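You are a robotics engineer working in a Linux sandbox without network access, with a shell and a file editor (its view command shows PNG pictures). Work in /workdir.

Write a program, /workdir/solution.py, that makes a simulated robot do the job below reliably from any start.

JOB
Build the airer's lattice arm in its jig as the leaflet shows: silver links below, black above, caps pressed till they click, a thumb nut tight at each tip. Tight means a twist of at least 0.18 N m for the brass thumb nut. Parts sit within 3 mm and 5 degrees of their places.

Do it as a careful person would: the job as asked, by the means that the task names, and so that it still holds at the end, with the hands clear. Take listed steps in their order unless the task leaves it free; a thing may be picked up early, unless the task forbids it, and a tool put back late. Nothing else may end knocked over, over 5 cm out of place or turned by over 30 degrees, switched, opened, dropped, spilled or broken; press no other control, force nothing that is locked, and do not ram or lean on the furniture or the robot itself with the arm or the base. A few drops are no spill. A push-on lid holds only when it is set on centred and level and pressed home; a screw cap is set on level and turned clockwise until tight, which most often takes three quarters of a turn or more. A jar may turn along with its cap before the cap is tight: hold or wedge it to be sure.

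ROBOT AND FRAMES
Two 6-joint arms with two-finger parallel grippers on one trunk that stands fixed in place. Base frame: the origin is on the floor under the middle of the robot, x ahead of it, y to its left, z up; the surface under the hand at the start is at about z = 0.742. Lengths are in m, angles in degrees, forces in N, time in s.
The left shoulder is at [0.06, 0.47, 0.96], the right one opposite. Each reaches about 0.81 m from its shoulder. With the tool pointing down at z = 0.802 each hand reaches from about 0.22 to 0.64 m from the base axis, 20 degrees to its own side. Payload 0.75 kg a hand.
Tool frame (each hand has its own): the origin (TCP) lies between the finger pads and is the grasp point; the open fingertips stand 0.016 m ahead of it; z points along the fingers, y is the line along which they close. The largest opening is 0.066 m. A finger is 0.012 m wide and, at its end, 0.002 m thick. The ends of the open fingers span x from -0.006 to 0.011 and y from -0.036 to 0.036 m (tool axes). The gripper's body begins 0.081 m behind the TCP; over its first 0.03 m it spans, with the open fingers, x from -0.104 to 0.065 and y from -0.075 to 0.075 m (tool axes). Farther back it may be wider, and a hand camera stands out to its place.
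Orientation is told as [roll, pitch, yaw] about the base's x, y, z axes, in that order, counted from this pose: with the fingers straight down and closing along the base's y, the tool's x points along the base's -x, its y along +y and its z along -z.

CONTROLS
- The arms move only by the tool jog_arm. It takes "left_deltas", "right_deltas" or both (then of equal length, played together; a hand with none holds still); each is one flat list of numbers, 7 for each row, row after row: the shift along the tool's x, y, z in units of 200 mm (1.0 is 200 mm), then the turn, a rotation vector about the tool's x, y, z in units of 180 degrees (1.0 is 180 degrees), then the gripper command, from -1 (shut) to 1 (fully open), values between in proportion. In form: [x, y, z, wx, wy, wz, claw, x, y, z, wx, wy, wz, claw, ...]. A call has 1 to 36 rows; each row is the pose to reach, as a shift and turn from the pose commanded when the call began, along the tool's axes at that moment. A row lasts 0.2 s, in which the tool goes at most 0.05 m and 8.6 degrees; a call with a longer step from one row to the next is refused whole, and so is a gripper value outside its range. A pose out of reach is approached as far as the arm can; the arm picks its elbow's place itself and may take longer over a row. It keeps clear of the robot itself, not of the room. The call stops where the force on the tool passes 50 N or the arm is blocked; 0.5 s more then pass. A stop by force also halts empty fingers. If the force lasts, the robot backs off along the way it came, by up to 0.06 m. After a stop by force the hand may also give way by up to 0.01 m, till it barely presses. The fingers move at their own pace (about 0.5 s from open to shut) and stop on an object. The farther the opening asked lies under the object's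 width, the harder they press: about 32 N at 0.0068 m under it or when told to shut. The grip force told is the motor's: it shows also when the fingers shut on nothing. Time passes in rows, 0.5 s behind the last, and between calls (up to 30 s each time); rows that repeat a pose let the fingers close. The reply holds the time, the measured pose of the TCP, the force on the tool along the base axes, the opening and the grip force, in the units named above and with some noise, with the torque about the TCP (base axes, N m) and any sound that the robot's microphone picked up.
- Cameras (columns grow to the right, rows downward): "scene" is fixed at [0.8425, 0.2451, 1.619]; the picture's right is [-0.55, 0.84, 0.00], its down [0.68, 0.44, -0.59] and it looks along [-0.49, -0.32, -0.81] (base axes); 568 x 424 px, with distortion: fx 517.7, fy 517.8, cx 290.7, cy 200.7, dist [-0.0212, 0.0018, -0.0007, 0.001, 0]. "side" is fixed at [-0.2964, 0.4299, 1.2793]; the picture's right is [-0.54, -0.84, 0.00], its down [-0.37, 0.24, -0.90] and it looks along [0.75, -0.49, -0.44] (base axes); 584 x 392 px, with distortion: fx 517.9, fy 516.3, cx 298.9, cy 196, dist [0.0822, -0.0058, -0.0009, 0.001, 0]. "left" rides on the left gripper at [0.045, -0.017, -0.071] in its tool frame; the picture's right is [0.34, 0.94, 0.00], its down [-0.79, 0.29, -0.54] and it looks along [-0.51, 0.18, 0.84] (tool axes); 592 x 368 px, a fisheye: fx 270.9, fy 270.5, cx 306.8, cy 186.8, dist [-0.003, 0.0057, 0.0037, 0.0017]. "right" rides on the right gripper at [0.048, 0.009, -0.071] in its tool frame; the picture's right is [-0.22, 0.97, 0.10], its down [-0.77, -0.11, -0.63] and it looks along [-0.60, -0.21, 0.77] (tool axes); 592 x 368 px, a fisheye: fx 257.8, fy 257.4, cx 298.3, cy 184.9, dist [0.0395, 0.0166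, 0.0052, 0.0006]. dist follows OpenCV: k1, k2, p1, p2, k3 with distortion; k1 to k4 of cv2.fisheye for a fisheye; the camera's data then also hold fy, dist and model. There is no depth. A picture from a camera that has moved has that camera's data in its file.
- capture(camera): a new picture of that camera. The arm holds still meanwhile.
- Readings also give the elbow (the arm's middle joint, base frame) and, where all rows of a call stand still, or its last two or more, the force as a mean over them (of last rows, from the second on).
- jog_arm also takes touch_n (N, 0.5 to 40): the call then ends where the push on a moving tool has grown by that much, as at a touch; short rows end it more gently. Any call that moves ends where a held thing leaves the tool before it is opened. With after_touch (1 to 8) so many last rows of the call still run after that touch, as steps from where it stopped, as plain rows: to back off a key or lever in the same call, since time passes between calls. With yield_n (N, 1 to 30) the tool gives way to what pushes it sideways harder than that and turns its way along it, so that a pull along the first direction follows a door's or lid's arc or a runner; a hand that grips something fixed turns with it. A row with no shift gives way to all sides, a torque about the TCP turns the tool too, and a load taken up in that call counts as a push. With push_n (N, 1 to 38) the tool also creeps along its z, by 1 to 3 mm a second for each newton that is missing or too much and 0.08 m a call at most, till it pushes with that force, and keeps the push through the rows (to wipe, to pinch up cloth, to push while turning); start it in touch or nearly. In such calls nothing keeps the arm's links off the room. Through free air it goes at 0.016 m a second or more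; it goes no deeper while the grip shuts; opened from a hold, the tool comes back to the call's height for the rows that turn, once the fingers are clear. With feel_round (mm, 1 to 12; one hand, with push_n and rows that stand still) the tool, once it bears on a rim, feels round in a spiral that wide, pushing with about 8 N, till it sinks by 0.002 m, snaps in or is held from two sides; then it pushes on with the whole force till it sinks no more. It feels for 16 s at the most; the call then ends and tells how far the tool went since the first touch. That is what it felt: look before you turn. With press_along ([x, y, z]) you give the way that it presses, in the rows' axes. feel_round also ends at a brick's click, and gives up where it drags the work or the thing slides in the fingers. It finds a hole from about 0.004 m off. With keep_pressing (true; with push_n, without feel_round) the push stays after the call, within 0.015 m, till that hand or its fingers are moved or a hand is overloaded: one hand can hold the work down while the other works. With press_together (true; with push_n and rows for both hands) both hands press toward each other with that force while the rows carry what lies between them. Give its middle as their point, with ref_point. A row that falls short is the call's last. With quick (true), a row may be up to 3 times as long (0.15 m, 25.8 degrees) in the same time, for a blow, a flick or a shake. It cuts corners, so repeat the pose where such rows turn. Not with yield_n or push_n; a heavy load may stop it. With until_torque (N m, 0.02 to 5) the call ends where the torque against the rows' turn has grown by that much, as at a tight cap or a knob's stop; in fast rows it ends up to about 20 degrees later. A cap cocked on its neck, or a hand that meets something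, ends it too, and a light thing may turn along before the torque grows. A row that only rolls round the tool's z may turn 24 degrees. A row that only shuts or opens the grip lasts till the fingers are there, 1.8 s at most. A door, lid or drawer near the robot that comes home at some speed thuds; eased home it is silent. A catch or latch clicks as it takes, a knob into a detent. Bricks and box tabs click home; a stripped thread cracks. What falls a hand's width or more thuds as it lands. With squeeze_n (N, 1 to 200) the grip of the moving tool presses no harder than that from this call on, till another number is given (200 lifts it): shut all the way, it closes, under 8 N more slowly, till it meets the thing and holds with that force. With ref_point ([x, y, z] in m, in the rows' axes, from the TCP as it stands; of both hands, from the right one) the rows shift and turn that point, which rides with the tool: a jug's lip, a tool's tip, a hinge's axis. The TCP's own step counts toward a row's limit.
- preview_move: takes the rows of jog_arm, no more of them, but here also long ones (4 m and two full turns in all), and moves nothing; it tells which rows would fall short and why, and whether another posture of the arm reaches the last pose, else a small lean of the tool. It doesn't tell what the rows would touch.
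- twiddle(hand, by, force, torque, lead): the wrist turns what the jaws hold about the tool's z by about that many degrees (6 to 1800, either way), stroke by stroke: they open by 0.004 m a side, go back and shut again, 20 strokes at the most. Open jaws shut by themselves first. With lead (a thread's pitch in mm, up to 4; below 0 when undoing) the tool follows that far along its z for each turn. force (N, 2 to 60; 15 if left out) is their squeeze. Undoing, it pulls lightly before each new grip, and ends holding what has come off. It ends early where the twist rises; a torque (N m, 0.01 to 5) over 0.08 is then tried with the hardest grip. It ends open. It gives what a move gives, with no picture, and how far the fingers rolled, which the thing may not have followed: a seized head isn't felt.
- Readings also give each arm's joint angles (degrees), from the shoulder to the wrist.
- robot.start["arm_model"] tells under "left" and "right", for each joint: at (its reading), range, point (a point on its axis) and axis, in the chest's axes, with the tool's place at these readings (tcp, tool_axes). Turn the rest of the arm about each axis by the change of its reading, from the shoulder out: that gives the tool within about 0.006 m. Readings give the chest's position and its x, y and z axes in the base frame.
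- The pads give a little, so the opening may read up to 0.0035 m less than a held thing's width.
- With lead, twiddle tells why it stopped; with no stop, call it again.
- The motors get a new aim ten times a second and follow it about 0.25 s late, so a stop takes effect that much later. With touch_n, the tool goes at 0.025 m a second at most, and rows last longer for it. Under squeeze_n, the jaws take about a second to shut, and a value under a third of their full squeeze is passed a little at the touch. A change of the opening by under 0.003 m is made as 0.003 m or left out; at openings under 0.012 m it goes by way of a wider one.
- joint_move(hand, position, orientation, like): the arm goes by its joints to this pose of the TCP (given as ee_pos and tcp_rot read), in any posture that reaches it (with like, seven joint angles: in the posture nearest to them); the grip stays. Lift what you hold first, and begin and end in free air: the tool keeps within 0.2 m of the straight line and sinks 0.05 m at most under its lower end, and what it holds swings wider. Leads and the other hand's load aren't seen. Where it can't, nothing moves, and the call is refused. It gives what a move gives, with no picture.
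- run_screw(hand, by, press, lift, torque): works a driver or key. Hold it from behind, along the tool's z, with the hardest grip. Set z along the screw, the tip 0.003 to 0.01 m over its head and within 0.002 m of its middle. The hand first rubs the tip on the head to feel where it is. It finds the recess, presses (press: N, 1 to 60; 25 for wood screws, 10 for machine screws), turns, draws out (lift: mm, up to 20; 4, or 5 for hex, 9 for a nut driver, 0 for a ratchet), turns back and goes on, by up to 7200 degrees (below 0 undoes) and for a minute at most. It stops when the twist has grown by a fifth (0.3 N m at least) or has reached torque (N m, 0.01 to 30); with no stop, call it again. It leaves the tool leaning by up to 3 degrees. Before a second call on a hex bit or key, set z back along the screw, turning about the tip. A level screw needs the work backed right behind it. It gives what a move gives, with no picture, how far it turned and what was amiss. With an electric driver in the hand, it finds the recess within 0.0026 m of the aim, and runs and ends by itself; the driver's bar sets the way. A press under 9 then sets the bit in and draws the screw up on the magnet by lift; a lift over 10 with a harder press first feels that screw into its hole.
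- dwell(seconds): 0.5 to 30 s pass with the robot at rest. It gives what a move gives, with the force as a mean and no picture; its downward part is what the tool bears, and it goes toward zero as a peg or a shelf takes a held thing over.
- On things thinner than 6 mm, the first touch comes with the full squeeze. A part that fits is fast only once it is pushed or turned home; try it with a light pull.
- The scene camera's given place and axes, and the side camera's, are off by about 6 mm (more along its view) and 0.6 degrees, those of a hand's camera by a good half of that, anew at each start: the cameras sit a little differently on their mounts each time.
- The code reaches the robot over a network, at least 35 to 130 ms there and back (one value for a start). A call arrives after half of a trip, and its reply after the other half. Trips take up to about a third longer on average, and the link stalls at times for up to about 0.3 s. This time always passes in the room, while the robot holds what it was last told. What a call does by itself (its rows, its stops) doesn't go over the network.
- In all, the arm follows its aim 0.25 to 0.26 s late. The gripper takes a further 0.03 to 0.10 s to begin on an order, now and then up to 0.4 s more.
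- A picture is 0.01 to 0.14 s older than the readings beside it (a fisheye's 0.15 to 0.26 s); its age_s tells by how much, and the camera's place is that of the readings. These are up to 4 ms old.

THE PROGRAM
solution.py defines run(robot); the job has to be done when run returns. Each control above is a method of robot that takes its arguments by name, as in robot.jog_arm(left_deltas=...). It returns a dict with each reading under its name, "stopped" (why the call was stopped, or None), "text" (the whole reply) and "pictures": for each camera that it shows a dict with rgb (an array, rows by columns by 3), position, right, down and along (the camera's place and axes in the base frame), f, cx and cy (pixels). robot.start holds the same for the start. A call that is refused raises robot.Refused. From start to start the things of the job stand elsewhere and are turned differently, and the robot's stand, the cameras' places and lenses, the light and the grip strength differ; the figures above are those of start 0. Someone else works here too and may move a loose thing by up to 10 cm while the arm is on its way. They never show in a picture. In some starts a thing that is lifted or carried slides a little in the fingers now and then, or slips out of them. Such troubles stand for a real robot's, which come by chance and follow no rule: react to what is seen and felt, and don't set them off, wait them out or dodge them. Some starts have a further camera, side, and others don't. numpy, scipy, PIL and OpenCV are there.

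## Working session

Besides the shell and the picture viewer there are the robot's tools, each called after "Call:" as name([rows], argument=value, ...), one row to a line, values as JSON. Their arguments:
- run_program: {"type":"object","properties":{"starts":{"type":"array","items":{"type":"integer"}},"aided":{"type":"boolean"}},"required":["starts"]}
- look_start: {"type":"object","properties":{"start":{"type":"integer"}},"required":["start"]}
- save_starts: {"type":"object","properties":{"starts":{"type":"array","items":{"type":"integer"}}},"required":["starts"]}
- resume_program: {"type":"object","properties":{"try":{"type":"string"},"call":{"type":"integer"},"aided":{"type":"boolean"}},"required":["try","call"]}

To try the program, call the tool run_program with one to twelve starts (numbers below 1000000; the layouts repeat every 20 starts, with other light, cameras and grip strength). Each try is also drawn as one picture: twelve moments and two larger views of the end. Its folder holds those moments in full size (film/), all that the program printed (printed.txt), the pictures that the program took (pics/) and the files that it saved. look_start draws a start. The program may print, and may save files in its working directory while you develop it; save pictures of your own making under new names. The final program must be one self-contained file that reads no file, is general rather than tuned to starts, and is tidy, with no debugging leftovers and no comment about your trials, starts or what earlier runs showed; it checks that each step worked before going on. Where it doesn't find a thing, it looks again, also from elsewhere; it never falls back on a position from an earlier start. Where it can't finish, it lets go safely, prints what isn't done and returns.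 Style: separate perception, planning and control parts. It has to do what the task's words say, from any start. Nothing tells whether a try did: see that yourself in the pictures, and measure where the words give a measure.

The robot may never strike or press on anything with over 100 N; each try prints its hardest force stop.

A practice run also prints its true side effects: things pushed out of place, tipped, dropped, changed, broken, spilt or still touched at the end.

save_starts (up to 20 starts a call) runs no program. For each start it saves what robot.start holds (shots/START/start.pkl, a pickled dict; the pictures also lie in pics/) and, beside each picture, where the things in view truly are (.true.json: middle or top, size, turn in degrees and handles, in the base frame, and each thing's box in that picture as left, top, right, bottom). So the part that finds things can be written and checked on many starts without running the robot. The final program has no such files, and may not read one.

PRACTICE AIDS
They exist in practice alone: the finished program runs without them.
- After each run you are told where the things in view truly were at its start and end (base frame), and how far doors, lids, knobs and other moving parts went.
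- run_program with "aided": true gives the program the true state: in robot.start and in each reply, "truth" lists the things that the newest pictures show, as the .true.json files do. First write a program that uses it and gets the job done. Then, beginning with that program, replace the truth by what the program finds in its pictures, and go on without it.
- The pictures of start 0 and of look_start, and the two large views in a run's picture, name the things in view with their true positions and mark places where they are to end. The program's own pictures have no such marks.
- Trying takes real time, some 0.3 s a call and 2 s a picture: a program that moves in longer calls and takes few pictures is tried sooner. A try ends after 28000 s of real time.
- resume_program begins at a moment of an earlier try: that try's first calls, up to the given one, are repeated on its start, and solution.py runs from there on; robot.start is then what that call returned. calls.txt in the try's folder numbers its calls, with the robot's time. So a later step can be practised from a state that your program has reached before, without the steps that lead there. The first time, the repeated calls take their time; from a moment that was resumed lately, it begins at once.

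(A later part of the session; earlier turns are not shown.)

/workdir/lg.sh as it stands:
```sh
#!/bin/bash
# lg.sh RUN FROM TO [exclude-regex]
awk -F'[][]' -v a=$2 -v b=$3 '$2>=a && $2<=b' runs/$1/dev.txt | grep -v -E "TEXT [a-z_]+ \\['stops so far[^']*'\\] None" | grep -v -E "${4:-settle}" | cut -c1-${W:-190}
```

```bash
cd /workdir && cat src/50_job.py
```

```text
# =============================================================================
# The job
# =============================================================================

class Scout:
    """Takes the cameras round to find the things."""

    OVER_JIG = [(-0.01, 0.05, 0.12, -45, 22), (0, 0.12, 0.09, -90, 15), (0, 0.15, 0.08, 45, 0)]
    OVER_KIT = [(-0.13, 0.07, 0.17, 0, -6), (-0.03, 0.28, 0.18, 0, -16), (-0.04, 0.34, 0.14, -90, 0)]
    ROUND = grid([-0.16, 0], [-0.36, -0.22, -0.07, 0.07, 0.22, 0.36], [0])

    def __init__(self, rig, planner):
        self.rig, self.planner, self.bench = rig, planner, None

    def survey(self):
        """Calibrates both hands over the jig, and finds the board and the kit."""
        left, right = ([self.rig.look_from(side, mirrored(side, *pose))
                        for pose in self.OVER_JIG + self.OVER_KIT][len(self.OVER_JIG):] for side in SIDES)
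        overviews = left[:2] + right[:2]
        self.bench = Bench(Board(overviews, self.rig.calibration.jig))
        for shape in Bench.KIT:
            for views in (left[1:], right[1:]) if shape.is_link else (overviews, right[:2] + left[:2]):
                self.bench.note_level_things(shape, views)
            self._follow_leads(shape, overviews, [])
        return self.bench

    def _follow_leads(self, shape, views, tried):
        """Has a close look at the likeliest places in the views while things of this shape are missing."""
        count, guises = self.bench.missing(shape), [shape, shape.on_edge] if isinstance(shape, SilverLink) else [shape]
        leads = [lead for view, guise in itertools.product(views, guises)
                 for lead in itertools.islice(self.bench.leads(guise, view), 2 * count)]
        for _, lead in sorted(leads, key=lambda lead: -lead[0]):
            known = [other for other in self.bench.things + tried if other.shape is lead.shape]
            if self.bench.missing(shape) and all(norm((lead.middle - other.middle)[:2]) > 0.01 for other in known):
                dbg('follow', shape.name, type(lead.shape).__name__, ps(lead.pose), round(_, 2))
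                tried.append(lead)
                self.inspect(lead)

    def inspect(self, guess):
        """Looks closely at a place, and notes the thing if it lies there."""
        views = []
        for _ in range(2 if guess.shape.is_link else 3):
            viewpoint = self.planner.viewpoint(guess, self.rig.side, views)
            if not viewpoint:
                return
            views.append(self.rig.look_from(*viewpoint, self.bench.things))
            if len(views) == 1:
                leads = itertools.islice(self.bench.leads(guess.shape, views[0]), 8)
                guess = min((lead for _, lead in leads if guess.distance(lead.middle) < 0.04), default=None,
                            key=lambda lead: norm(lead.middle - guess.middle))
                if not guess:
                    return
        self.bench.identify(guess, views)

    def search(self, near):
        """Looks round a point, and then farther and farther from it, until nothing is missing."""
        tried = []
        for point in [near, *sorted(self.ROUND, key=lambda point: norm(point - near))]:
            view = self.rig.look_from(*self.planner.lookout(point, self.rig.side), self.bench.things)
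            self.bench.review(view)
            for shape in Bench.KIT:
                self._follow_leads(shape, [view], tried)
            if not any(map(self.bench.missing, Bench.KIT)):
                return

    def seated_link(self, goal):
        """The link as two views show it in its seat, or None if it doesn't sit there."""
        things = self.bench.things + [goal]
        views = [self.rig.look(things)]
        views.append(self.rig.look_from(*self.planner.viewpoint(goal, self.rig.side, views), things))
        return self.bench.seated(goal, views)


class Fitter:
    """Takes a thing, brings it to its place and fixes it there."""

    CLICK_FORCES = range(2, 43, 4)
    TIGHT = 0.32
    FEELERS = np.array([0, 0, 1.2, -1.2, 2.2]) * MM

    def __init__(self, rig, planner, bench):
        self.rig, self.planner, self.bench = rig, planner, bench
        self.held = self.origin = None

    def _confirm(self, thing):
        if not self.bench.confirm(thing, self.rig.look(self.bench.things)):
            raise Failed(f"the {thing.shape.name} does not lie as it was seen")

    def take(self, move):
        """Shuts the fingers on the thing, with a look from above and another from close by."""
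        self.rig.use(move.side)
        hand, thing, opening = self.rig.hand, move.thing, Planner.opening(move.thing)
        thing.pose = move.start.pose

        def tool():
            return off_ground(thing.pose @ move.grip, opening, self.bench.board)

        def over(height):
            return tool().shifted(move.aside).raised(height)

        hand.travel(above(over(0) @ Pose((0.015 * thing.shape.is_link, 0, 0))))
        self._confirm(thing)
        hand.open_to(opening)
        hand.glide(over(16 * MM))
        hand.settle(over(16 * MM), Fingers.PAD, spread(1.2, 3, 1.5, 1.5))
        self._confirm(thing)
        self.bench.forget(thing)
        hand.glide(over(3 * MM), pace=4 * MM)
        if hand.miss(tool(), Fingers.PAD)[2] > -7 * MM:
            hand.settle(tool(), Fingers.PAD, spread(0.6, 0.5, 1, 1))
        if norm(hand.miss(tool(), Fingers.PAD)[:3]) > 2.5 * MM:
            raise Failed(f"the fingers did not get round the {thing.shape.name}")
        before = hand.pose
        hand.open_to(0)
        dbg('shut', round(hand.opening * 1e3, 1), round(thing.width * 1e3, 1), hand.miss(tool(), Fingers.PAD)[:3] * 1e3)
        if not hand.holds(thing):
            raise Failed(f"the fingers missed the {thing.shape.name}")
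        self.held = pinched(thing, before.raised(min(0, hand.pose.p[2] - before.p[2])))
        if move.aside.any():
            hand.glide(over(2 * MM), pace=4 * MM)

    def _track(self, just_taken=False):
        """Checks that the thing is still in the fingers, and sees how it sits there."""
        if not self.rig.hand.holds(self.held):
            raise Failed(f"the {self.held.shape.name} slipped out of the fingers")
        self.held = in_hand(self.held, self.rig.look(self.bench.things, self.held), just_taken)

    def _tool_at(self, goal):
        return goal.pose @ self.held.pose.inverse()

    def bring(self, goal, snug):
        """Lifts the held thing and lowers it at the goal.

        A snug goal has pins or sockets to meet.  If they are missed, the hand feels to and fro along the
        line of its camera's sight, in which the thing's place is least sure.
        """
        hand = self.rig.hand
        self.origin = hand.pose
        hand.glide(self.origin.raised(12 * MM), pace=4 * MM)
        self._track(just_taken=True)
        hanging = 12 * MM * goal.shape.toppled
        hand.glide(above(self.origin).raised(hanging))
        hand.travel(above(self._tool_at(goal)).raised(hanging))
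        entry = Obstacles(self.bench.board, self.bench.things).entry(goal)
        tolerance = spread(0.4, 1, 0.8, 0.35) if goal.shape.is_link else spread(0.35, 1, 1.5, 10)
        tolerance = tolerance * (1 if snug else 3)
        for feeler in self.FEELERS:
            hand.glide(self._tool_at(goal).raised(entry + 7 * MM), self.held.pose.p)
            self._track()
            tool, focus = self._tool_at(goal), self.held.pose.p
            tool = tool.shifted(feeler * rot_z(tool.yaw)[:, 0])
            hand.settle(tool.raised(entry + 4.5 * MM), focus, 2 * tolerance)
            hand.settle(tool.raised(entry + 2.5 * MM), focus, tolerance)
            left = hand.sink(tool, focus, tolerance)
            dbg('left', round(left * 1e3, 1), 'entry', round(entry * 1e3, 1))
            if left < goal.shape.slack or not snug:
                self.origin = None
                return
        raise Failed(f"the {goal.shape.name} did not go down in its place")

    def click(self, pose, snaps_before):
        """Presses a cap harder and harder until it snaps on or the fingers slip down it, and leans against drift."""
        hand, sideways = self.rig.hand, np.zeros(2)
        with contextlib.suppress(Interrupted):
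            for force in self.CLICK_FORCES:
                miss = hand.miss(pose, Fingers.PAD)
                dbg('  press', force - 4, miss[:3] * 1e3, hand.force, sideways)
                if self.rig.microphone.snaps > snaps_before or miss[2] > 3 * MM:
                    break
                sideways += 4 / MM * (miss - np.clip(miss, -0.5 * MM, 0.5 * MM))[:2]
                hand.press(pose, force, sideways)

    def stamp(self, move):
        """Presses a cap on its pin with the shut fingertips, which push harder than the pads can by friction."""
        self.rig.use(move.side)
        hand, cap, snaps = self.rig.hand, move.thing, self.rig.microphone.snaps
        tool = move.start.pose @ move.grip
        hand.travel(above(tool))
        self._confirm(cap)
        cap.pose = move.start.pose
        hand.open_to(0)
        hand.glide(tool.raised(7 * MM))
        hand.settle(tool.raised(5 * MM), Fingers.CORNER, spread(0.6, 1, 2, 5))
        self.click(tool, snaps)
        self.release()

    def tighten(self, goal):
        """Runs the held nut down its stud, stroke by stroke; tells if it got tight on the link."""
        hand = self.rig.hand
        grip = self.planner.grips(hand.side, goal)[0][1]
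        hand.press(hand.pose, 0)
        centre = hand.pose(self.held.pose.p)
        self.held = goal.at(grip.inverse())
        for _ in range(14):
            hand.open_to(0.05)
            hand.unwind()
            guess = goal.at(Pose(np.r_[goal.pose.p[:2], centre[2]]))
            sighting = Sighting(guess, [self.rig.look(self.bench.things + [guess])], (), spread(0.5, 3, 0.5, 1))
            dbg('NUT', ps(sighting.thing.pose), ps(goal.pose), sighting.count, round(sighting.share, 2))
            if sighting.share < 0.4:
                return False
            centre = sighting.thing.pose.p
            hand.settle(Pose(centre, rot_z((hand.pose @ self.held.pose).yaw)) @ grip, self.held.pose.p,
                        spread(0.5, 0.7, 1, 5))
            hand.open_to(0)
            if not hand.holds(goal):
                return False
            nearly_down = centre[2] - goal.pose.p[2] < 3.6 * MM
            if hand.wind(centre, NUT.lead, (14 if nearly_down else 80) * DEG, self.TIGHT) and nearly_down:
                return True
        return False

    def release(self):
        """Opens the fingers and draws them up along their pads; gives the thing that they held, as it was left."""
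        hand = self.rig.hand
        tool, held, self.held, self.origin = hand.pose, self.held, None, None
        hand.press(tool, 2 if held and held.shape is CAP else 0)
        hand.open_to(Planner.opening(held) if held else hand.opening + 6 * MM)
        bank = tool.R[2, 1]
        way = unit(UP - bank * tool.R[:, 1])
        hand.glide(tool.shifted((20 + 40 * abs(bank)) * MM * way), pace=5 * MM)
        hand.claw = 1.0
        hand.glide(above(tool.shifted(22 * MM * way), way).raised(30 * MM * abs(bank)), rest=2)
        self.rig.calibration.loosen(0.5 * MM)
        return held and Thing(held.shape, tool @ held.pose, held.scale)

    def let_go(self):
        """Frees the hand after a trouble; a thing that it carries goes back where it came from."""
        hand, origin, self.origin = self.rig.hand, self.origin, None
        if origin and hand.holds(self.held):
            hand.glide(above(hand.pose))
            hand.travel(above(origin))
            hand.glide(origin.raised(10 * MM))
            hand.sink(origin, Fingers.PAD, spread(1, 1, 2, 2))
        self.release()


class Job:
    """Follows the leaflet step by step."""

    ATTEMPTS = 12

    def __init__(self, robot):
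        self.troubles = Failed, robot.Refused
        self.rig = Rig(robot)
        self.planner = Planner(self.rig.calibration)
        self.scout = Scout(self.rig, self.planner)
        self.bench = self.fitter = None

    @property
    def open_steps(self):
        return [step for step in LEAFLET if not self.bench or step not in self.bench.fitted]

    @property
    def clicks_wanting(self):
        """By how many the fitted caps outnumber those that, by ear, have snapped on and stayed on."""
        fitted = sum(step.shape is CAP and step not in self.open_steps for step in LEAFLET)
        return fitted - self.rig.microphone.snaps + self.rig.microphone.pops

    def build(self):
        """Tries each step until it is done; after a trouble it frees the hand and looks where things are now."""
        self.rig.get_bearings()
        self.bench = self.scout.survey()
        self.fitter = Fitter(self.rig, self.planner, self.bench)
        self.go_on()  # dbg
    def go_on(self):  # dbg
        attempts, trouble = Counter(), None
        while self.open_steps:
            step = self.open_steps[0]
            attempts[step] or snapshot(self)  # dbg
            attempts[step] += 1
            if attempts[step] > self.ATTEMPTS:
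                raise Failed(trouble or f"no {step.shape.name} could be brought to its place")
            try:
                if trouble:
                    self.fitter.let_go()
                if trouble or self.bench.missing(step.shape):
                    self.scout.search(self.rig.hand.pose.p)
                trouble = None
                self._advance(self.open_steps[0])
                self._make_up_clicks()
            except self.troubles as error:
                dbg('!!! TROUBLE', error)
                trouble = error
                self.planner.setbacks.append((self.rig.side, self.rig.hand.pose))

    def _advance(self, step):
        """Makes the next move of a step: into the arm, or to a spot from where that is easier."""
        goal = seat(step, self.bench)
        move = self.planner.next_move(goal, self.bench)
        if not move:
            for thing in self.bench.spares(step.shape):
                self.bench.forget(thing)
            raise Failed(f"no {step.shape.name} was found within reach")
        final = move.goal.sits_in(goal)
        dbg('=== PLAN', goal.shape.name, type(move.thing.shape).__name__ * move.thing.shape.toppled, move.side, round(move.cost, 1), 'lean', round(180 - move.grip.tilt / DEG), move.grip.p * 1e3, final, ps(move.start.pose), ps(move.goal.pose))
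        self.fitter.take(move)
        snaps = self.rig.microphone.snaps
        if not move.start.sits_in(goal):
            self.fitter.bring(move.goal, snug=final)
        if final:
            self.bench.fitted[step] = self._fix(move.goal, snaps)
            self.planner.setbacks.clear()
        else:
            self.scout.inspect(self.fitter.release())

    def _fix(self, goal, snaps_before):
        """Finishes the fitting of the held thing and lets go of it; gives the thing as it sits."""
        if goal.shape is CAP:
            self.fitter.click(self.rig.hand.pose, snaps_before)
            self.fitter.release()
            return goal
        if goal.shape is NUT:
            tight = False
            with contextlib.suppress(Interrupted):
                tight = self.fitter.tighten(goal)
            nut = self.fitter.release()
            if not tight:
                self.bench.loose.append(nut)
                raise Failed("a thumb nut is on its stud but not tight")
            return goal
        self.fitter.release()
        link = self.scout.seated_link(goal)
        if not link:
            raise Failed(f"the {goal.shape.name} does not sit in its place")
        return link

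    def _make_up_clicks(self):
        """While a cap has not snapped on or has popped off, stamps the latest a few times and then the others."""
        caps = [cap for cap in reversed(self.bench.fitted.values()) if cap.shape is CAP]
        for cap in 3 * caps[:1] + caps:
            if self.clicks_wanting > 0:
                for move in self.planner.stamps(cap, self.bench)[:1]:
                    dbg('=== STAMP', move.side, round(move.cost, 1), 'lean', round(180 - move.grip.tilt / DEG), ps(move.start.pose))
                    self.fitter.stamp(move)

    def withdraw(self):
        if self.fitter:
            self.fitter.let_go()
        self.rig.use(None)

    def report(self):
        left = Counter(step.shape for step in self.open_steps)
        left[CAP] += max(0, self.clicks_wanting)
        if +left:
            return "Not fitted: " + ", ".join(f"{count} x {shape.name}" for shape, count in (+left).items()) + "."
        return "The lattice arm is built: 8 links seated, 8 caps clicked, 2 thumb nuts tight."


def run(robot):
    job = Job(robot)
    for part in (job.build, job.withdraw):
        try:
            part()
        except job.troubles as trouble:
            print(f"Stopped: {trouble}.")
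    print(job.report())
```

```bash
cd /workdir && cat src/24_things.py
```

```text
# =============================================================================
# Perception: the board and the things on it
# =============================================================================

class Board:
    """The wooden board under the jig, with the rails of its two racks."""

    USUAL = np.array([-0.165, 0.113, 0.4])
    THICKNESS = 11.2 * MM
    RAIL_HEIGHT = 13.7 * MM
    pose = Pose()

    def __init__(self, views, jig):
        self.jig, self.top = jig, JIG.ground * jig.scale
        self.table, self.rack = self.top - self.THICKNESS, self.top + self.RAIL_HEIGHT
        chosen = [(view, view.shows(self._edges(self.USUAL).points)) for view in views]
        fit = Fit(lambda x: [(view.picture, self._edges(self.USUAL + x)[shown].placed(view.into))
                             for view, shown in chosen if shown.any()], [8 * MM] * 3, (14, 6, 2))
        self.near, self.far, self.half = self.USUAL + fit.x
        self.rails = [Prism((0.85 * self.near, y), (0.36 * self.far, y), 3 * MM, self.top, self.rack)
                      for y in self.half * np.array([-0.816, -0.713, 0.713, 0.816])]

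    def _edges(self, sizes):
        near, far, half = sizes
        corners = np.c_[[far, near, near, far, far], [half, half, -half, -half, half], [self.top] * 5]
        return Edges.join([Edges.line(a, b, np.cross(unit(b - a), UP), -BLUE, 40)
                           for a, b in zip(corners, corners[1:])])

    def beyond(self, points):
        """How far points lie outside the board's edge."""
        x, y = points[..., 0], points[..., 1]
        return np.max([self.near - x, x - self.far, abs(y) - self.half], 0)

    def beyond_jig(self, points):
        return np.max(abs(points[..., :2]) - JIG.half[:2] * self.jig.scale, -1)

    def hides(self, points, eye, margin):
        share = (self.top - points[:, 2:]) / (eye[2] - points[:, 2:])
        return (points[:, 2] < self.top - 2 * MM) & (self.beyond(points + share * (eye - points)) < margin + MM)

    @property
    def levels(self):
        """The heights of the jig's plate, the board and the table."""
        return [JIG.stripe_top * self.jig.scale, self.top, self.table]

    def level(self, points):
        return np.select([self.beyond_jig(points) < 0, self.beyond(points) < 0, True], self.levels)

    def grounded(self, thing):
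        """The thing set on the ground if it lies level just about there."""
        drop = thing.bottom - self.level(thing.middle)
        return thing.at(thing.pose.raised(-drop)) if drop < 3 * MM and np.sin(thing.pose.tilt) < 0.03 else thing

    def room(self, points):
        """How clear the points are of plate, board and table; less room is needed over them than beside them."""
        over = points[:, 2] + MM - np.c_[self.levels]
        return np.maximum(over, [self.beyond_jig(points) - MM, self.beyond(points) - MM, over[2]]).min()

    def wood(self, view):
        """How the bare board looks in a view."""
        points = grid(np.arange(self.near, self.far, 0.008), np.arange(-self.half, self.half, 0.008), [self.top])
        points = points[(self.beyond_jig(points) > 0) & view.shows(points)]
        return np.median(view.looks(points), 0) if len(points) > 20 else qualities(np.array([135, 108, 73]))

    def likeness(self, shape, view):
        """A picture of how much the view's colours are the shape's; hidden and glaring parts are undecided."""
        like = shape.likeness(qualities(view.picture.rgb), self.wood(view))
        like = np.maximum(like, UNDECIDED * (view.picture.rgb.min(2) > 200))
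        return np.float32(np.where(view.picture.usable, like, UNDECIDED))


UNDECIDED = 0.4


class Sighting:
    """A thing's pose fitted to views, starting from a guess and its doubt along the given axes."""

    def __init__(self, guess, views, screens, doubt, reaches=((8, 4), (3, 2)), axes=None):
        frame = Pose(guess.middle, axes)

        def pose(x):
            return frame @ Pose().nudged(x) @ frame.inverse() @ guess.pose

        self.thing, self.step, self.count, self.share = guess, np.zeros(6), 0, 0
        for stage in reaches:
            seen = [(view, edges) for view in views if len(edges := view.edges_of(self.thing, screens))]
            if not seen:
                return
            fit = Fit(lambda x: [(view.picture, edges.placed(view.into @ pose(x), guess.scale))
                                 for view, edges in seen], doubt, stage, self.step)
            self.thing, self.step = Thing(guess.shape, pose(fit.x), guess.scale, [view for view, _ in seen]), fit.x
        self.count, self.share = fit.count, fit.share

    @property
    def score(self):
        return self.count * self.share ** 2


def best_of(sightings):
    return max(sightings, key=lambda sighting: sighting.score, default=None)


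def lengthwise(thing, views, screens):
    """The thing; a link is shifted along itself if its ends and joints then agree much better with the views."""
    def shifted(shift):
        return thing.at(thing.pose @ Pose((shift, 0, 0)))

    if not thing.shape.is_link:
        return thing
    sightings = {shift: Sighting(shifted(shift * MM), views, screens, spread(1.5, 0.5, 0.05, 1), ((6, 3), (2,)))
                 for shift in range(-21, 22, 3)}
    best = best_of(sightings.values())
    return shifted(thing.pose.inverse()(best.thing.pose.p)[0] * (best.score > 1.4 * sightings[0].score))


def glimpses(shape, view, board, level):
    """Scores and rough poses at which a view shows the shape's colour and size, the best first."""
    cell, scale = 2 * MM, board.jig.scale
    xs, ys = np.arange(-0.26, 0.14, cell), np.arange(-0.48, 0.48, cell)
    points = grid(xs, ys, [level + shape.height * scale / 2]).reshape(len(xs), len(ys), 3)
    like = sample(board.likeness(shape, view), view.pixels(points)) - UNDECIDED
    in_range = (unit(view.camera.p - points)[..., 2] > 0.55) & (board.beyond(points) < 0.06)
    reach = int((shape.joints[-1, 0] + shape.radius) * scale / cell) + 5
    offsets = grid(*[np.arange(-reach, reach + 1) * cell] * 2).reshape(2 * reach + 1, -1, 2)
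    yaws = np.arange(0, 180 if shape.is_link else 1, 3) * DEG
    scores = []
    for yaw in yaws:
        beyond = Thing(shape, Pose(R=rot_z(yaw)), scale).distance(offsets)
        inside, around = (np.float32(mask / mask.sum()) for mask in (beyond < -MM, abs(beyond - 5 * MM) < 3 * MM))
        scores.append(cv2.filter2D(like * in_range, -1, inside) - cv2.filter2D(np.maximum(like, 0), -1, around) * 0.8)
    at_leaflet = (points[..., 0] > board.far) & (abs(points[..., 1]) < JIG.half[1])
    unlikely = shape.is_link * (0.2 * ramp(board.beyond(points), 0, 0.04) + at_leaflet)
    scores, turns = np.max(scores, 0) - unlikely, yaws[np.argmax(scores, 0)]
    while scores.max() > 0.25:
        best = np.unravel_index(scores.argmax(), scores.shape)
        thing = Thing(shape, Pose(np.r_[points[best][:2], level], rot_z(turns[best])), scale, [view])
        yield scores.max(), thing
        scores[thing.distance(points) < 6 * MM] = 0


def along_sight(thing, level):
    """The thing on another level, where it looks the same in its first view."""
    ray = thing.middle - thing.views[0].camera.p
    return thing.at(thing.pose.shifted(ray * (level - thing.pose.p[2]) / ray[2]))


def on_its_colour(guess, views, board):
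    """The thing moved, mainly along the first view's sight, to where all views show its colour."""
    maps = [cv2.GaussianBlur(board.likeness(guess.shape, view), (0, 0), 2) for view in views]
    covariance = np.diag(spread(3, 3, 7 if guess.shape.is_link else 0.1, 3) ** 2)
    ray = unit(guess.middle - views[0].camera.p)
    covariance[:3, :3] += np.outer(ray, ray) * (15 * MM) ** 2
    step = seek(lambda points, _: sum(sample(like, view.pixels(points)).sum(-1) for like, view in zip(maps, views)),
                guess.core(), guess.middle, covariance)
    moved = guess.at(guess.pose.shifted(step[:3])).turned(rot(step[3:]))
    unrolled = rot_z(moved.pose.yaw) @ rot_y(-np.arcsin(moved.pose.R[2, 0]) * guess.shape.is_link)
    return moved.turned(unrolled @ moved.pose.R.T)


def stud_evidence(link, view):
    """How much brassier the top of the stud is than that of the pin."""
    tops = link.point([np.r_[pin.a, pin.high - depth * MM] for pin in link.shape.pins for depth in (1, 3, 5)])
    pin, stud = (view.looks(tops) @ BRASS).reshape(2, 3).mean(1)
    return (stud - pin) * view.shows(tops).all()


def bore_evidence(cap, view):
    """Positive if the end that faces the camera is the cap's foot and has a bore, or its top and has none."""
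    facing = unit(view.camera.p - cap.middle) @ cap.pose.R[:, 2]
    centre = cap.shape.height * UP * (facing > 0)
    inner, ring = (cap.point(Edges.arc(centre, radius * MM, LIGHT, 12).points) for radius in (1, 4.8))
    darkness = np.median(view.looks(ring) @ LIGHT) - np.min(view.looks(inner) @ LIGHT)
    return -facing * np.clip(darkness - 0.3, -0.3, 0.3) * (abs(facing) > 0.25 and view.shows(inner).all())


def collar_evidence(nut, view):
    """Negative if the nut's rim and bore would agree clearly better with the view were it turned over."""
    as_it_is, turned = (Sighting(guess, [view], (), spread(2, 0.5, 0.5, 0.5)) for guess in (nut, nut.end_for_end()))
    return 1.2 * as_it_is.score - turned.score


def right_way_round(thing):
    """The thing turned end for end if its views tell so."""
    evidence = {SHORT_SILVER: stud_evidence, CAP: bore_evidence, NUT: collar_evidence}.get(thing.shape)
    return thing.end_for_end() if evidence and sum(evidence(thing, view) for view in thing.views) < 0 else thing


def shows_heads(link):
    """Whether a silver link's joints are of an even colour, as its flat heads are; pins mirror many colours."""
    disc = np.concatenate([Edges.arc(LinkOnBack.head_top * UP, size * MM, GREY, 8).points for size in (1, 2.3, 3.5)])
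    discs = [link.point(joint + disc) for joint in link.shape.joints]
    mottling = [np.std(view.looks(disc) @ BLUE) for view in link.views for disc in discs if view.shows(disc).all()]
    dbg('  mottling', np.array(mottling))
    return len(mottling) > 1 and np.median(mottling) < 0.04


def pin_contrast(link):
    """How much the places of the pins of a link on its edge differ from the ground on both their sides."""
    pins = grid(link.shape.joints[:, 0], np.array([5, 8, 11]) * MM, [-8 * MM])
    points = link.point(pins + np.outer([0, -6 * MM, 6 * MM], (1, 0, 0))[:, None])
    return sum(np.minimum(norm(looks[1:] - looks[0]).min(0), 0.8) @ view.shows(points).all(0)
               for view in link.views for looks in [view.looks(points)])


def as_it_lies(thing):
    """The thing with what its outline leaves open settled by its views."""
    if isinstance(thing.shape, LinkOnEdge):
        return max((link.at(link.pose @ Pose((shift * MM, 0, 0)))
                    for link in (thing, thing.end_for_end()) for shift in range(-14, 15)), key=pin_contrast)
    if isinstance(thing.shape, SilverLink) and shows_heads(thing):
        return Thing(thing.shape.on_back, thing.pose, thing.scale, thing.views)
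    return right_way_round(thing)


def pinched(thing, tool):
    """The thing in the tool's frame once the fingers have centred it and lined it up."""
    pose = tool.inverse() @ thing.pose
    point = pose.inverse()(Fingers.PAD) * [thing.shape.is_link, 0, 0] + thing.shape.height * thing.scale / 2 * UP
    by_faces = abs(pose.R[1, 2]) > 0.7
    across = unit(pose.R @ (pose.R[1] * (UP if by_faces else [not thing.shape.is_link, 1, 0])))
    lined_up = rot(np.cross(across, (0, 1, 0))) @ pose.R
    return thing.at(Pose(pose(point) * [1, 0, 1], lined_up) @ Pose(-point))


def in_hand(held, view, just_taken):
    """The held thing in the tool's frame as a view shows it.

    Shutting fingers may push it along the ground, and later it may slide any way between the pads.
    """
    tool = view.tool
    guess = held.at(tool @ held.pose)
    doubt = spread(0.3, 0.05, 0.05, 0.3) + just_taken * np.array([2 * MM, 0, 0, 0, 0, 0])
    kept = Sighting(guess, [view], (), doubt, ((8, 4), (3, 2)) if just_taken else ((2.5, 2),), rot_z(tool.yaw))
    slide = np.r_[np.array([3, 0.2, 3]) * MM, np.array([0.1, 6, 0.2]) * DEG]
    slid = Sighting(lengthwise(guess, [view], ()), [view], (), slide, ((12, 6), (4, 2)), axes=tool.R)
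    dbg('track', kept.count, round(kept.share, 2), kept.step[:3] * 1e3, '| slid', slid.count, round(slid.share, 2), slid.step[:3] * 1e3, slid.step[3:] / DEG, 'SLID' * bool(slid.score > 1.6 * kept.score))
    best = slid if slid.score > 1.6 * kept.score else kept
    return held.at(tool.inverse() @ best.thing.pose)


class Bench:
    """What is known of the kit: which things lie loose, and which sit in the arm."""

    KIT = {LONG_SILVER: 2, SHORT_SILVER: 2, LONG_BLACK: 2, SHORT_BLACK: 2, CAP: 8, NUT: 2}

    def __init__(self, board):
        self.board, self.loose, self.fitted = board, [], {}

    @property
    def things(self):
        return [*self.loose, *self.fitted.values()]

    def others(self, thing):
        return [other for other in self.things if other is not thing]

    def screens(self, thing=None):
        """All that may hide a thing from a camera."""
        return [self.board, *self.others(thing)]

    def missing(self, shape):
        return self.KIT[shape] - sum(thing.shape.name == shape.name for thing in self.things)

    def spares(self, shape):
        """The loose things of a kind, however they lie, from left to right."""
        return sorted((thing for thing in self.loose if thing.shape.name == shape.name), key=lambda t: -t.middle[1])

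    def is_buried(self, thing):
        cores = np.concatenate([other.core() for other in self.things])
        return np.any((thing.distance(cores) < 0) & (thing.local(cores)[:, 2] > thing.shape.height))

    def forget(self, thing):
        self.loose = [other for other in self.loose if other is not thing]
        self.fitted = {step: other for step, other in self.fitted.items() if other is not thing}

    def masked(self, view, shape, thing=None):
        """The view without the other known things, but for the links that a cap or nut may stand on."""
        return view.without([other for other in self.others(thing) if shape.is_link or not other.shape.is_link])

    def leads(self, shape, view):
        """Where a view shows the shape's colour apart from the known things."""
        return glimpses(shape, self.masked(view, shape), self.board,
                        self.board.rack if shape.is_link else self.board.top)

    def colour_share(self, thing, view):
        """How much of the thing's colour a view shows in its place."""
        like = self.board.likeness(thing.shape, self.masked(view, thing.shape, thing))
        return sample(like, view.pixels(thing.core())).mean()

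    def note_level_things(self, shape, views):
        """Notes the things that the first view shows lying level on the rack, the board or the table."""
        for _, lead in itertools.islice(self.leads(shape, views[0]), self.missing(shape) + 2):
            if not self.missing(shape):
                return
            guesses = [lead] if shape.is_link else [
                guess for guess in (lead, along_sight(lead, self.board.table))
                if abs(self.board.level(guess.middle + grid([-3 * MM, 3 * MM], [0], [0])) - guess.bottom).min() < MM]
            sightings = [Sighting(guess, views, self.screens(), spread(4, 1 if shape.is_link else 0.4, 0.1, 4))
                         for guess in guesses]
            best = best_of(sightings)
            dbg('lead', shape.name, ps(lead.pose), round(_, 2), [(s.count, round(s.share, 2), len(s.thing.views), ps(s.thing.pose)) for s in sightings])
            if best and best.share > 0.78 and best.count > 15 and self.colour_share(best.thing, views[0]) > 0.6:
                self.loose.append(right_way_round(best.thing))

    def identify(self, guess, views):
        """Notes the thing near the guess, however it lies, if close views show it."""
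        shape, screens = guess.shape, self.screens()
        rough = on_its_colour(guess, [self.masked(view, shape) for view in views], self.board)
        if shape.is_link:
            def sight(start):
                doubt = spread(2, 3, 3, 2) * [1, 1, 1, 0.1 if shape.toppled else 3, 1, 1]
                return Sighting(start, views, screens, doubt, axes=start.pose.R)

            sightings = [sight(lengthwise(sight(start).thing, views, screens)) for start in (guess, rough)]
        else:
            turns = grid([0], [0, 180]), grid(np.arange(0, 360, 40), [50, 90, 130])
            sightings = [Sighting(rough.turned(rot_z(azimuth) @ rot_y(tilt)), views, screens, spread(2, 2, 12, 12),
                                  ((5, 3), (3,), (2,))) for azimuth, tilt in np.concatenate(turns) * DEG]
        best = best_of(sightings)
        level = self._levelled(best.thing, views)
        dbg('identify', shape.name, [(s.count, round(s.share, 2), ps(s.thing.pose)) for s in (sightings[0], best, level)])
        upright_cap = shape is CAP and np.sin(best.thing.pose.tilt) < 0.5
        if upright_cap or level.score > (0.85 if shape.is_link else 0.7) * best.score:
            best = level
        colour = np.mean([self.colour_share(best.thing, view) for view in views])
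        dbg('  colour', round(colour, 2), ps(as_it_lies(best.thing).pose), type(as_it_lies(best.thing).shape).__name__)
        if best.share > (0.6 if shape.toppled else 0.5) and best.count > 30 and colour > 0.45:
            self.loose.append(as_it_lies(best.thing))

    def _levelled(self, thing, views):
        """A sighting of the thing as lying level, and on the ground if that is near."""
        afloat = thing.turned(rot_z(thing.pose.yaw) @ thing.pose.R.T)
        level = self.board.grounded(afloat)
        return best_of(Sighting(guess, views, self.screens(), spread(1, 2 if level is afloat else 0.4, 0.1, 1), ((3, 2),))
                       for guess in [level, level.end_for_end()][:1 + (thing.shape is NUT)])

    def confirm(self, thing, view):
        """Whether a new view shows the thing as it was; its pose is then made to agree with that view."""
        screens = self.screens(thing)
        guess = lengthwise(thing, [view], screens)
        in_all = Sighting(guess, thing.views + [view], screens, spread(1, 0.3, 0.2, 1), ((4, 2), (2,))).thing
        in_last = Sighting(self.board.grounded(in_all), [view], screens, spread(1.5, 0.05, 0.05, 1), ((6, 3), (2,)))
        dbg('confirm', thing.shape.name, in_last.count, round(in_last.share, 2), (in_all.pose.p - thing.pose.p) * 1e3, in_last.step[:3] * 1e3, in_last.step[3:] / DEG, round(self.colour_share(thing, view), 2))
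        found = in_all.at(in_last.thing.pose)
        thing.pose, thing.views = right_way_round(found).pose, found.views
        if in_last.share < 0.45 or self.colour_share(thing, view) < 0.35:
            self.forget(thing)
            return False
        return thing.pose is found.pose

    def seated(self, goal, views):
        """The link in its seat as the views show it, or None if they don't."""
        free = Sighting(goal, views, self.screens(), spread(1.5, 1.5, 1, 1.5))
        level = Sighting(goal, views, self.screens(), spread(1.5, 0.1, 0.05, 1.5))
        dbg('SEATED', *[(s.count, round(s.share, 2), s.step[:3] * 1e3, s.step[3:] / DEG) for s in (free, level)])
        if free.share > 0.55 and free.thing.sits_in(goal) and right_way_round(level.thing) is level.thing:
            return level.thing
        return None

    def review(self, view):
        """Forgets the loose things and the links that a view should show and doesn't."""
        for thing in self.loose + [link for link in self.fitted.values() if link.shape.is_link]:
            in_view = unit(view.camera.p - thing.middle)[2] > 0.55 and view.shows(thing.core()).any()
            if in_view and self.colour_share(thing, view) < 0.2:
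                dbg('GONE', thing.shape.name, ps(thing.pose), thing in self.fitted.values())
                self.forget(thing)
```

```bash
cd /workdir && W=200 ./lg.sh 033_start10 378 450 'settle|sink|track|mottl|SNAP'
```

```text
[379] shut 14.0 15.4 [0.54 0.33 0.34]
[383] INJECTED TOPPLE (-55.1 173.6 79.6 y156.1 t129.9) 0
[386] !!! TROUBLE injected
[392] look left True 148 0.94 [0.1  0.19 0.12] [ 0.02 -0.04  0.03]
[392] follow short silver link LinkOnEdge (24.0 134.0 7.6 y132.0 t0.0) 0.33
[394] look left True 159 0.96 [-0.1  -0.1   0.07] [-0.01  0.01 -0.  ]
[397] look left True 278 0.94 [ 0.13 -0.01  0.01] [-0.   -0.02  0.  ]
[397] identify short silver link [(43, 0.36, '(28.3 130.6 1.9 y125.6 t6.9)'), (43, 0.36, '(28.3 130.6 1.9 y125.6 t6.9)'), (20, 0.17, '(27.1 129.7 15.5 y128.0 t0.0)')]
[397]   colour 0.58 (27.1 132.2 2.2 y125.6 t6.9) LinkOnEdge
[397] follow short silver link LinkOnEdge (-50.0 198.0 7.6 y24.0 t0.0) 0.29
[399] look left True 252 0.91 [-0.17  0.03  0.1 ] [-0.04  0.01 -0.04]
[402] look left True 63 0.93 [-0.12 -0.11 -0.03] [-0.02  0.03 -0.01]
[402] identify short silver link [(90, 0.75, '(-52.7 197.6 10.2 y23.6 t1.7)'), (90, 0.75, '(-52.7 197.6 10.2 y23.6 t1.7)'), (79, 0.66, '(-52.7 197.6 9.7 y23.9 t0.0)')]
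[402]   colour 0.51 (-47.2 200.0 10.0 y-156.4 t1.7) LinkOnEdge
[402] === PLAN short silver link LinkOnEdge left 0.6 lean 0 [-1.1  0.   8.1] False (-47.2 200.0 10.0 y-156.4 t1.7) (-17.7 308.1 18.7 y90.0 t40.0)
[404] look left True 65 0.9 [-0.25  0.28  0.02] [0.03 0.02 0.04]
[404] confirm short silver link 30 0.5 [ 0.01 -0.02  0.01] [-0.01  0.03 -0.  ] [ 0.   -0.    0.09] 0.03
[404] !!! TROUBLE the short silver link does not lie as it was seen
[410] look left True 142 0.93 [0.05 0.08 0.12] [ 0.   -0.04  0.01]
[410] follow short silver link LinkOnEdge (-54.0 196.0 7.6 y24.0 t0.0) 0.53
[412] look left True 242 0.92 [-0.08 -0.06 -0.08] [-0.    0.01 -0.02]
[415] look left True 63 0.93 [ 0.05 -0.16 -0.1 ] [-0.03  0.   -0.01]
[415] identify short silver link [(90, 0.75, '(-52.7 197.6 10.2 y23.5 t1.6)'), (90, 0.75, '(-52.7 197.6 10.2 y23.5 t1.6)'), (78, 0.65, '(-52.6 197.5 9.6 y23.9 t0.0)')]
[415]   colour 0.53 (-47.2 200.0 10.0 y-156.5 t1.6) LinkOnEdge
[415] === PLAN short silver link LinkOnEdge left 1.6 lean 0 [1.1 0.  8.1] False (-47.2 200.0 10.0 y-156.5 t1.6) (-29.7 308.1 18.7 y90.0 t40.0)
[418] look left True 220 0.94 [-0.09  0.09 -0.04] [-0.03  0.02 -0.07]
[418] confirm short silver link 29 0.48 [ 0.02 -0.03  0.02] [ 0.03 -0.08 -0.  ] [ 0.    0.   -0.08] 0.25
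[418] !!! TROUBLE the short silver link does not lie as it was seen
[424] look left True 131 0.93 [ 0.09  0.05 -0.02] [ 0.01 -0.02  0.01]
[424] follow short silver link LinkOnEdge (-50.0 198.0 7.6 y24.0 t0.0) 0.53
[426] look left True 253 0.92 [-0.12 -0.05 -0.15] [-0.    0.03  0.  ]
[429] look left True 64 0.93 [-0.09 -0.13 -0.07] [-0.03  0.02 -0.  ]
[429] identify short silver link [(90, 0.75, '(-52.7 197.6 10.2 y23.5 t1.4)'), (90, 0.75, '(-52.7 197.6 10.2 y23.5 t1.4)'), (82, 0.68, '(-52.7 197.6 9.8 y23.6 t0.0)')]
[429]   colour 0.49 (-47.2 200.0 10.1 y-156.5 t1.4) LinkOnEdge
[429] === PLAN short silver link LinkOnEdge left 1.5 lean 15 [1.05 0.   8.95] False (-47.2 200.0 10.1 y-156.5 t1.4) (0.4 308.1 18.7 y90.0 t40.0)
[431] look left True 67 0.91 [-0.18  0.09 -0.24] [ 0.03  0.07 -0.  ]
[431] confirm short silver link 29 0.48 [-0.   -0.   -0.01] [-0.04  0.1   0.  ] [-0.    0.   -0.25] 0.06
[431] !!! TROUBLE the short silver link does not lie as it was seen
[437] look left True 143 0.94 [0.03 0.13 0.04] [ 0.02 -0.02  0.03]
[437] follow short silver link LinkOnEdge (-50.0 198.0 7.6 y24.0 t0.0) 0.52
[439] look left True 248 0.9 [ 0.05 -0.16 -0.12] [-0.02  0.   -0.01]
[442] look left True 63 0.93 [ 0.02 -0.1  -0.05] [-0.02  0.   -0.01]
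[442] identify short silver link [(90, 0.75, '(-52.7 197.6 10.1 y23.5 t1.5)'), (90, 0.75, '(-52.7 197.6 10.1 y23.5 t1.5)'), (79, 0.66, '(-52.6 197.6 9.6 y23.8 t0.0)')]
[442]   colour 0.52 (-47.2 200.0 10.0 y-156.5 t1.5) LinkOnEdge
[442] === PLAN short silver link LinkOnEdge left 2.5 lean 5 [-10.02   0.     8.51] False (-47.2 200.0 10.0 y-156.5 t1.5) (-11.6 308.1 18.7 y90.0 t40.0)
[444] look left True 62 0.89 [-0.09  0.15  0.05] [0.01 0.   0.03]
[444] confirm short silver link 28 0.47 [-0.01  0.01 -0.02] [-0.04  0.1   0.  ] [-0.    0.   -0.07] 0.02
[444] !!! TROUBLE the short silver link does not lie as it was seen
[450] look left True 140 0.95 [0.03 0.11 0.03] [ 0.02 -0.01  0.01]
[450] follow short silver link LinkOnEdge (-54.0 196.0 7.6 y24.0 t0.0) 0.53
```

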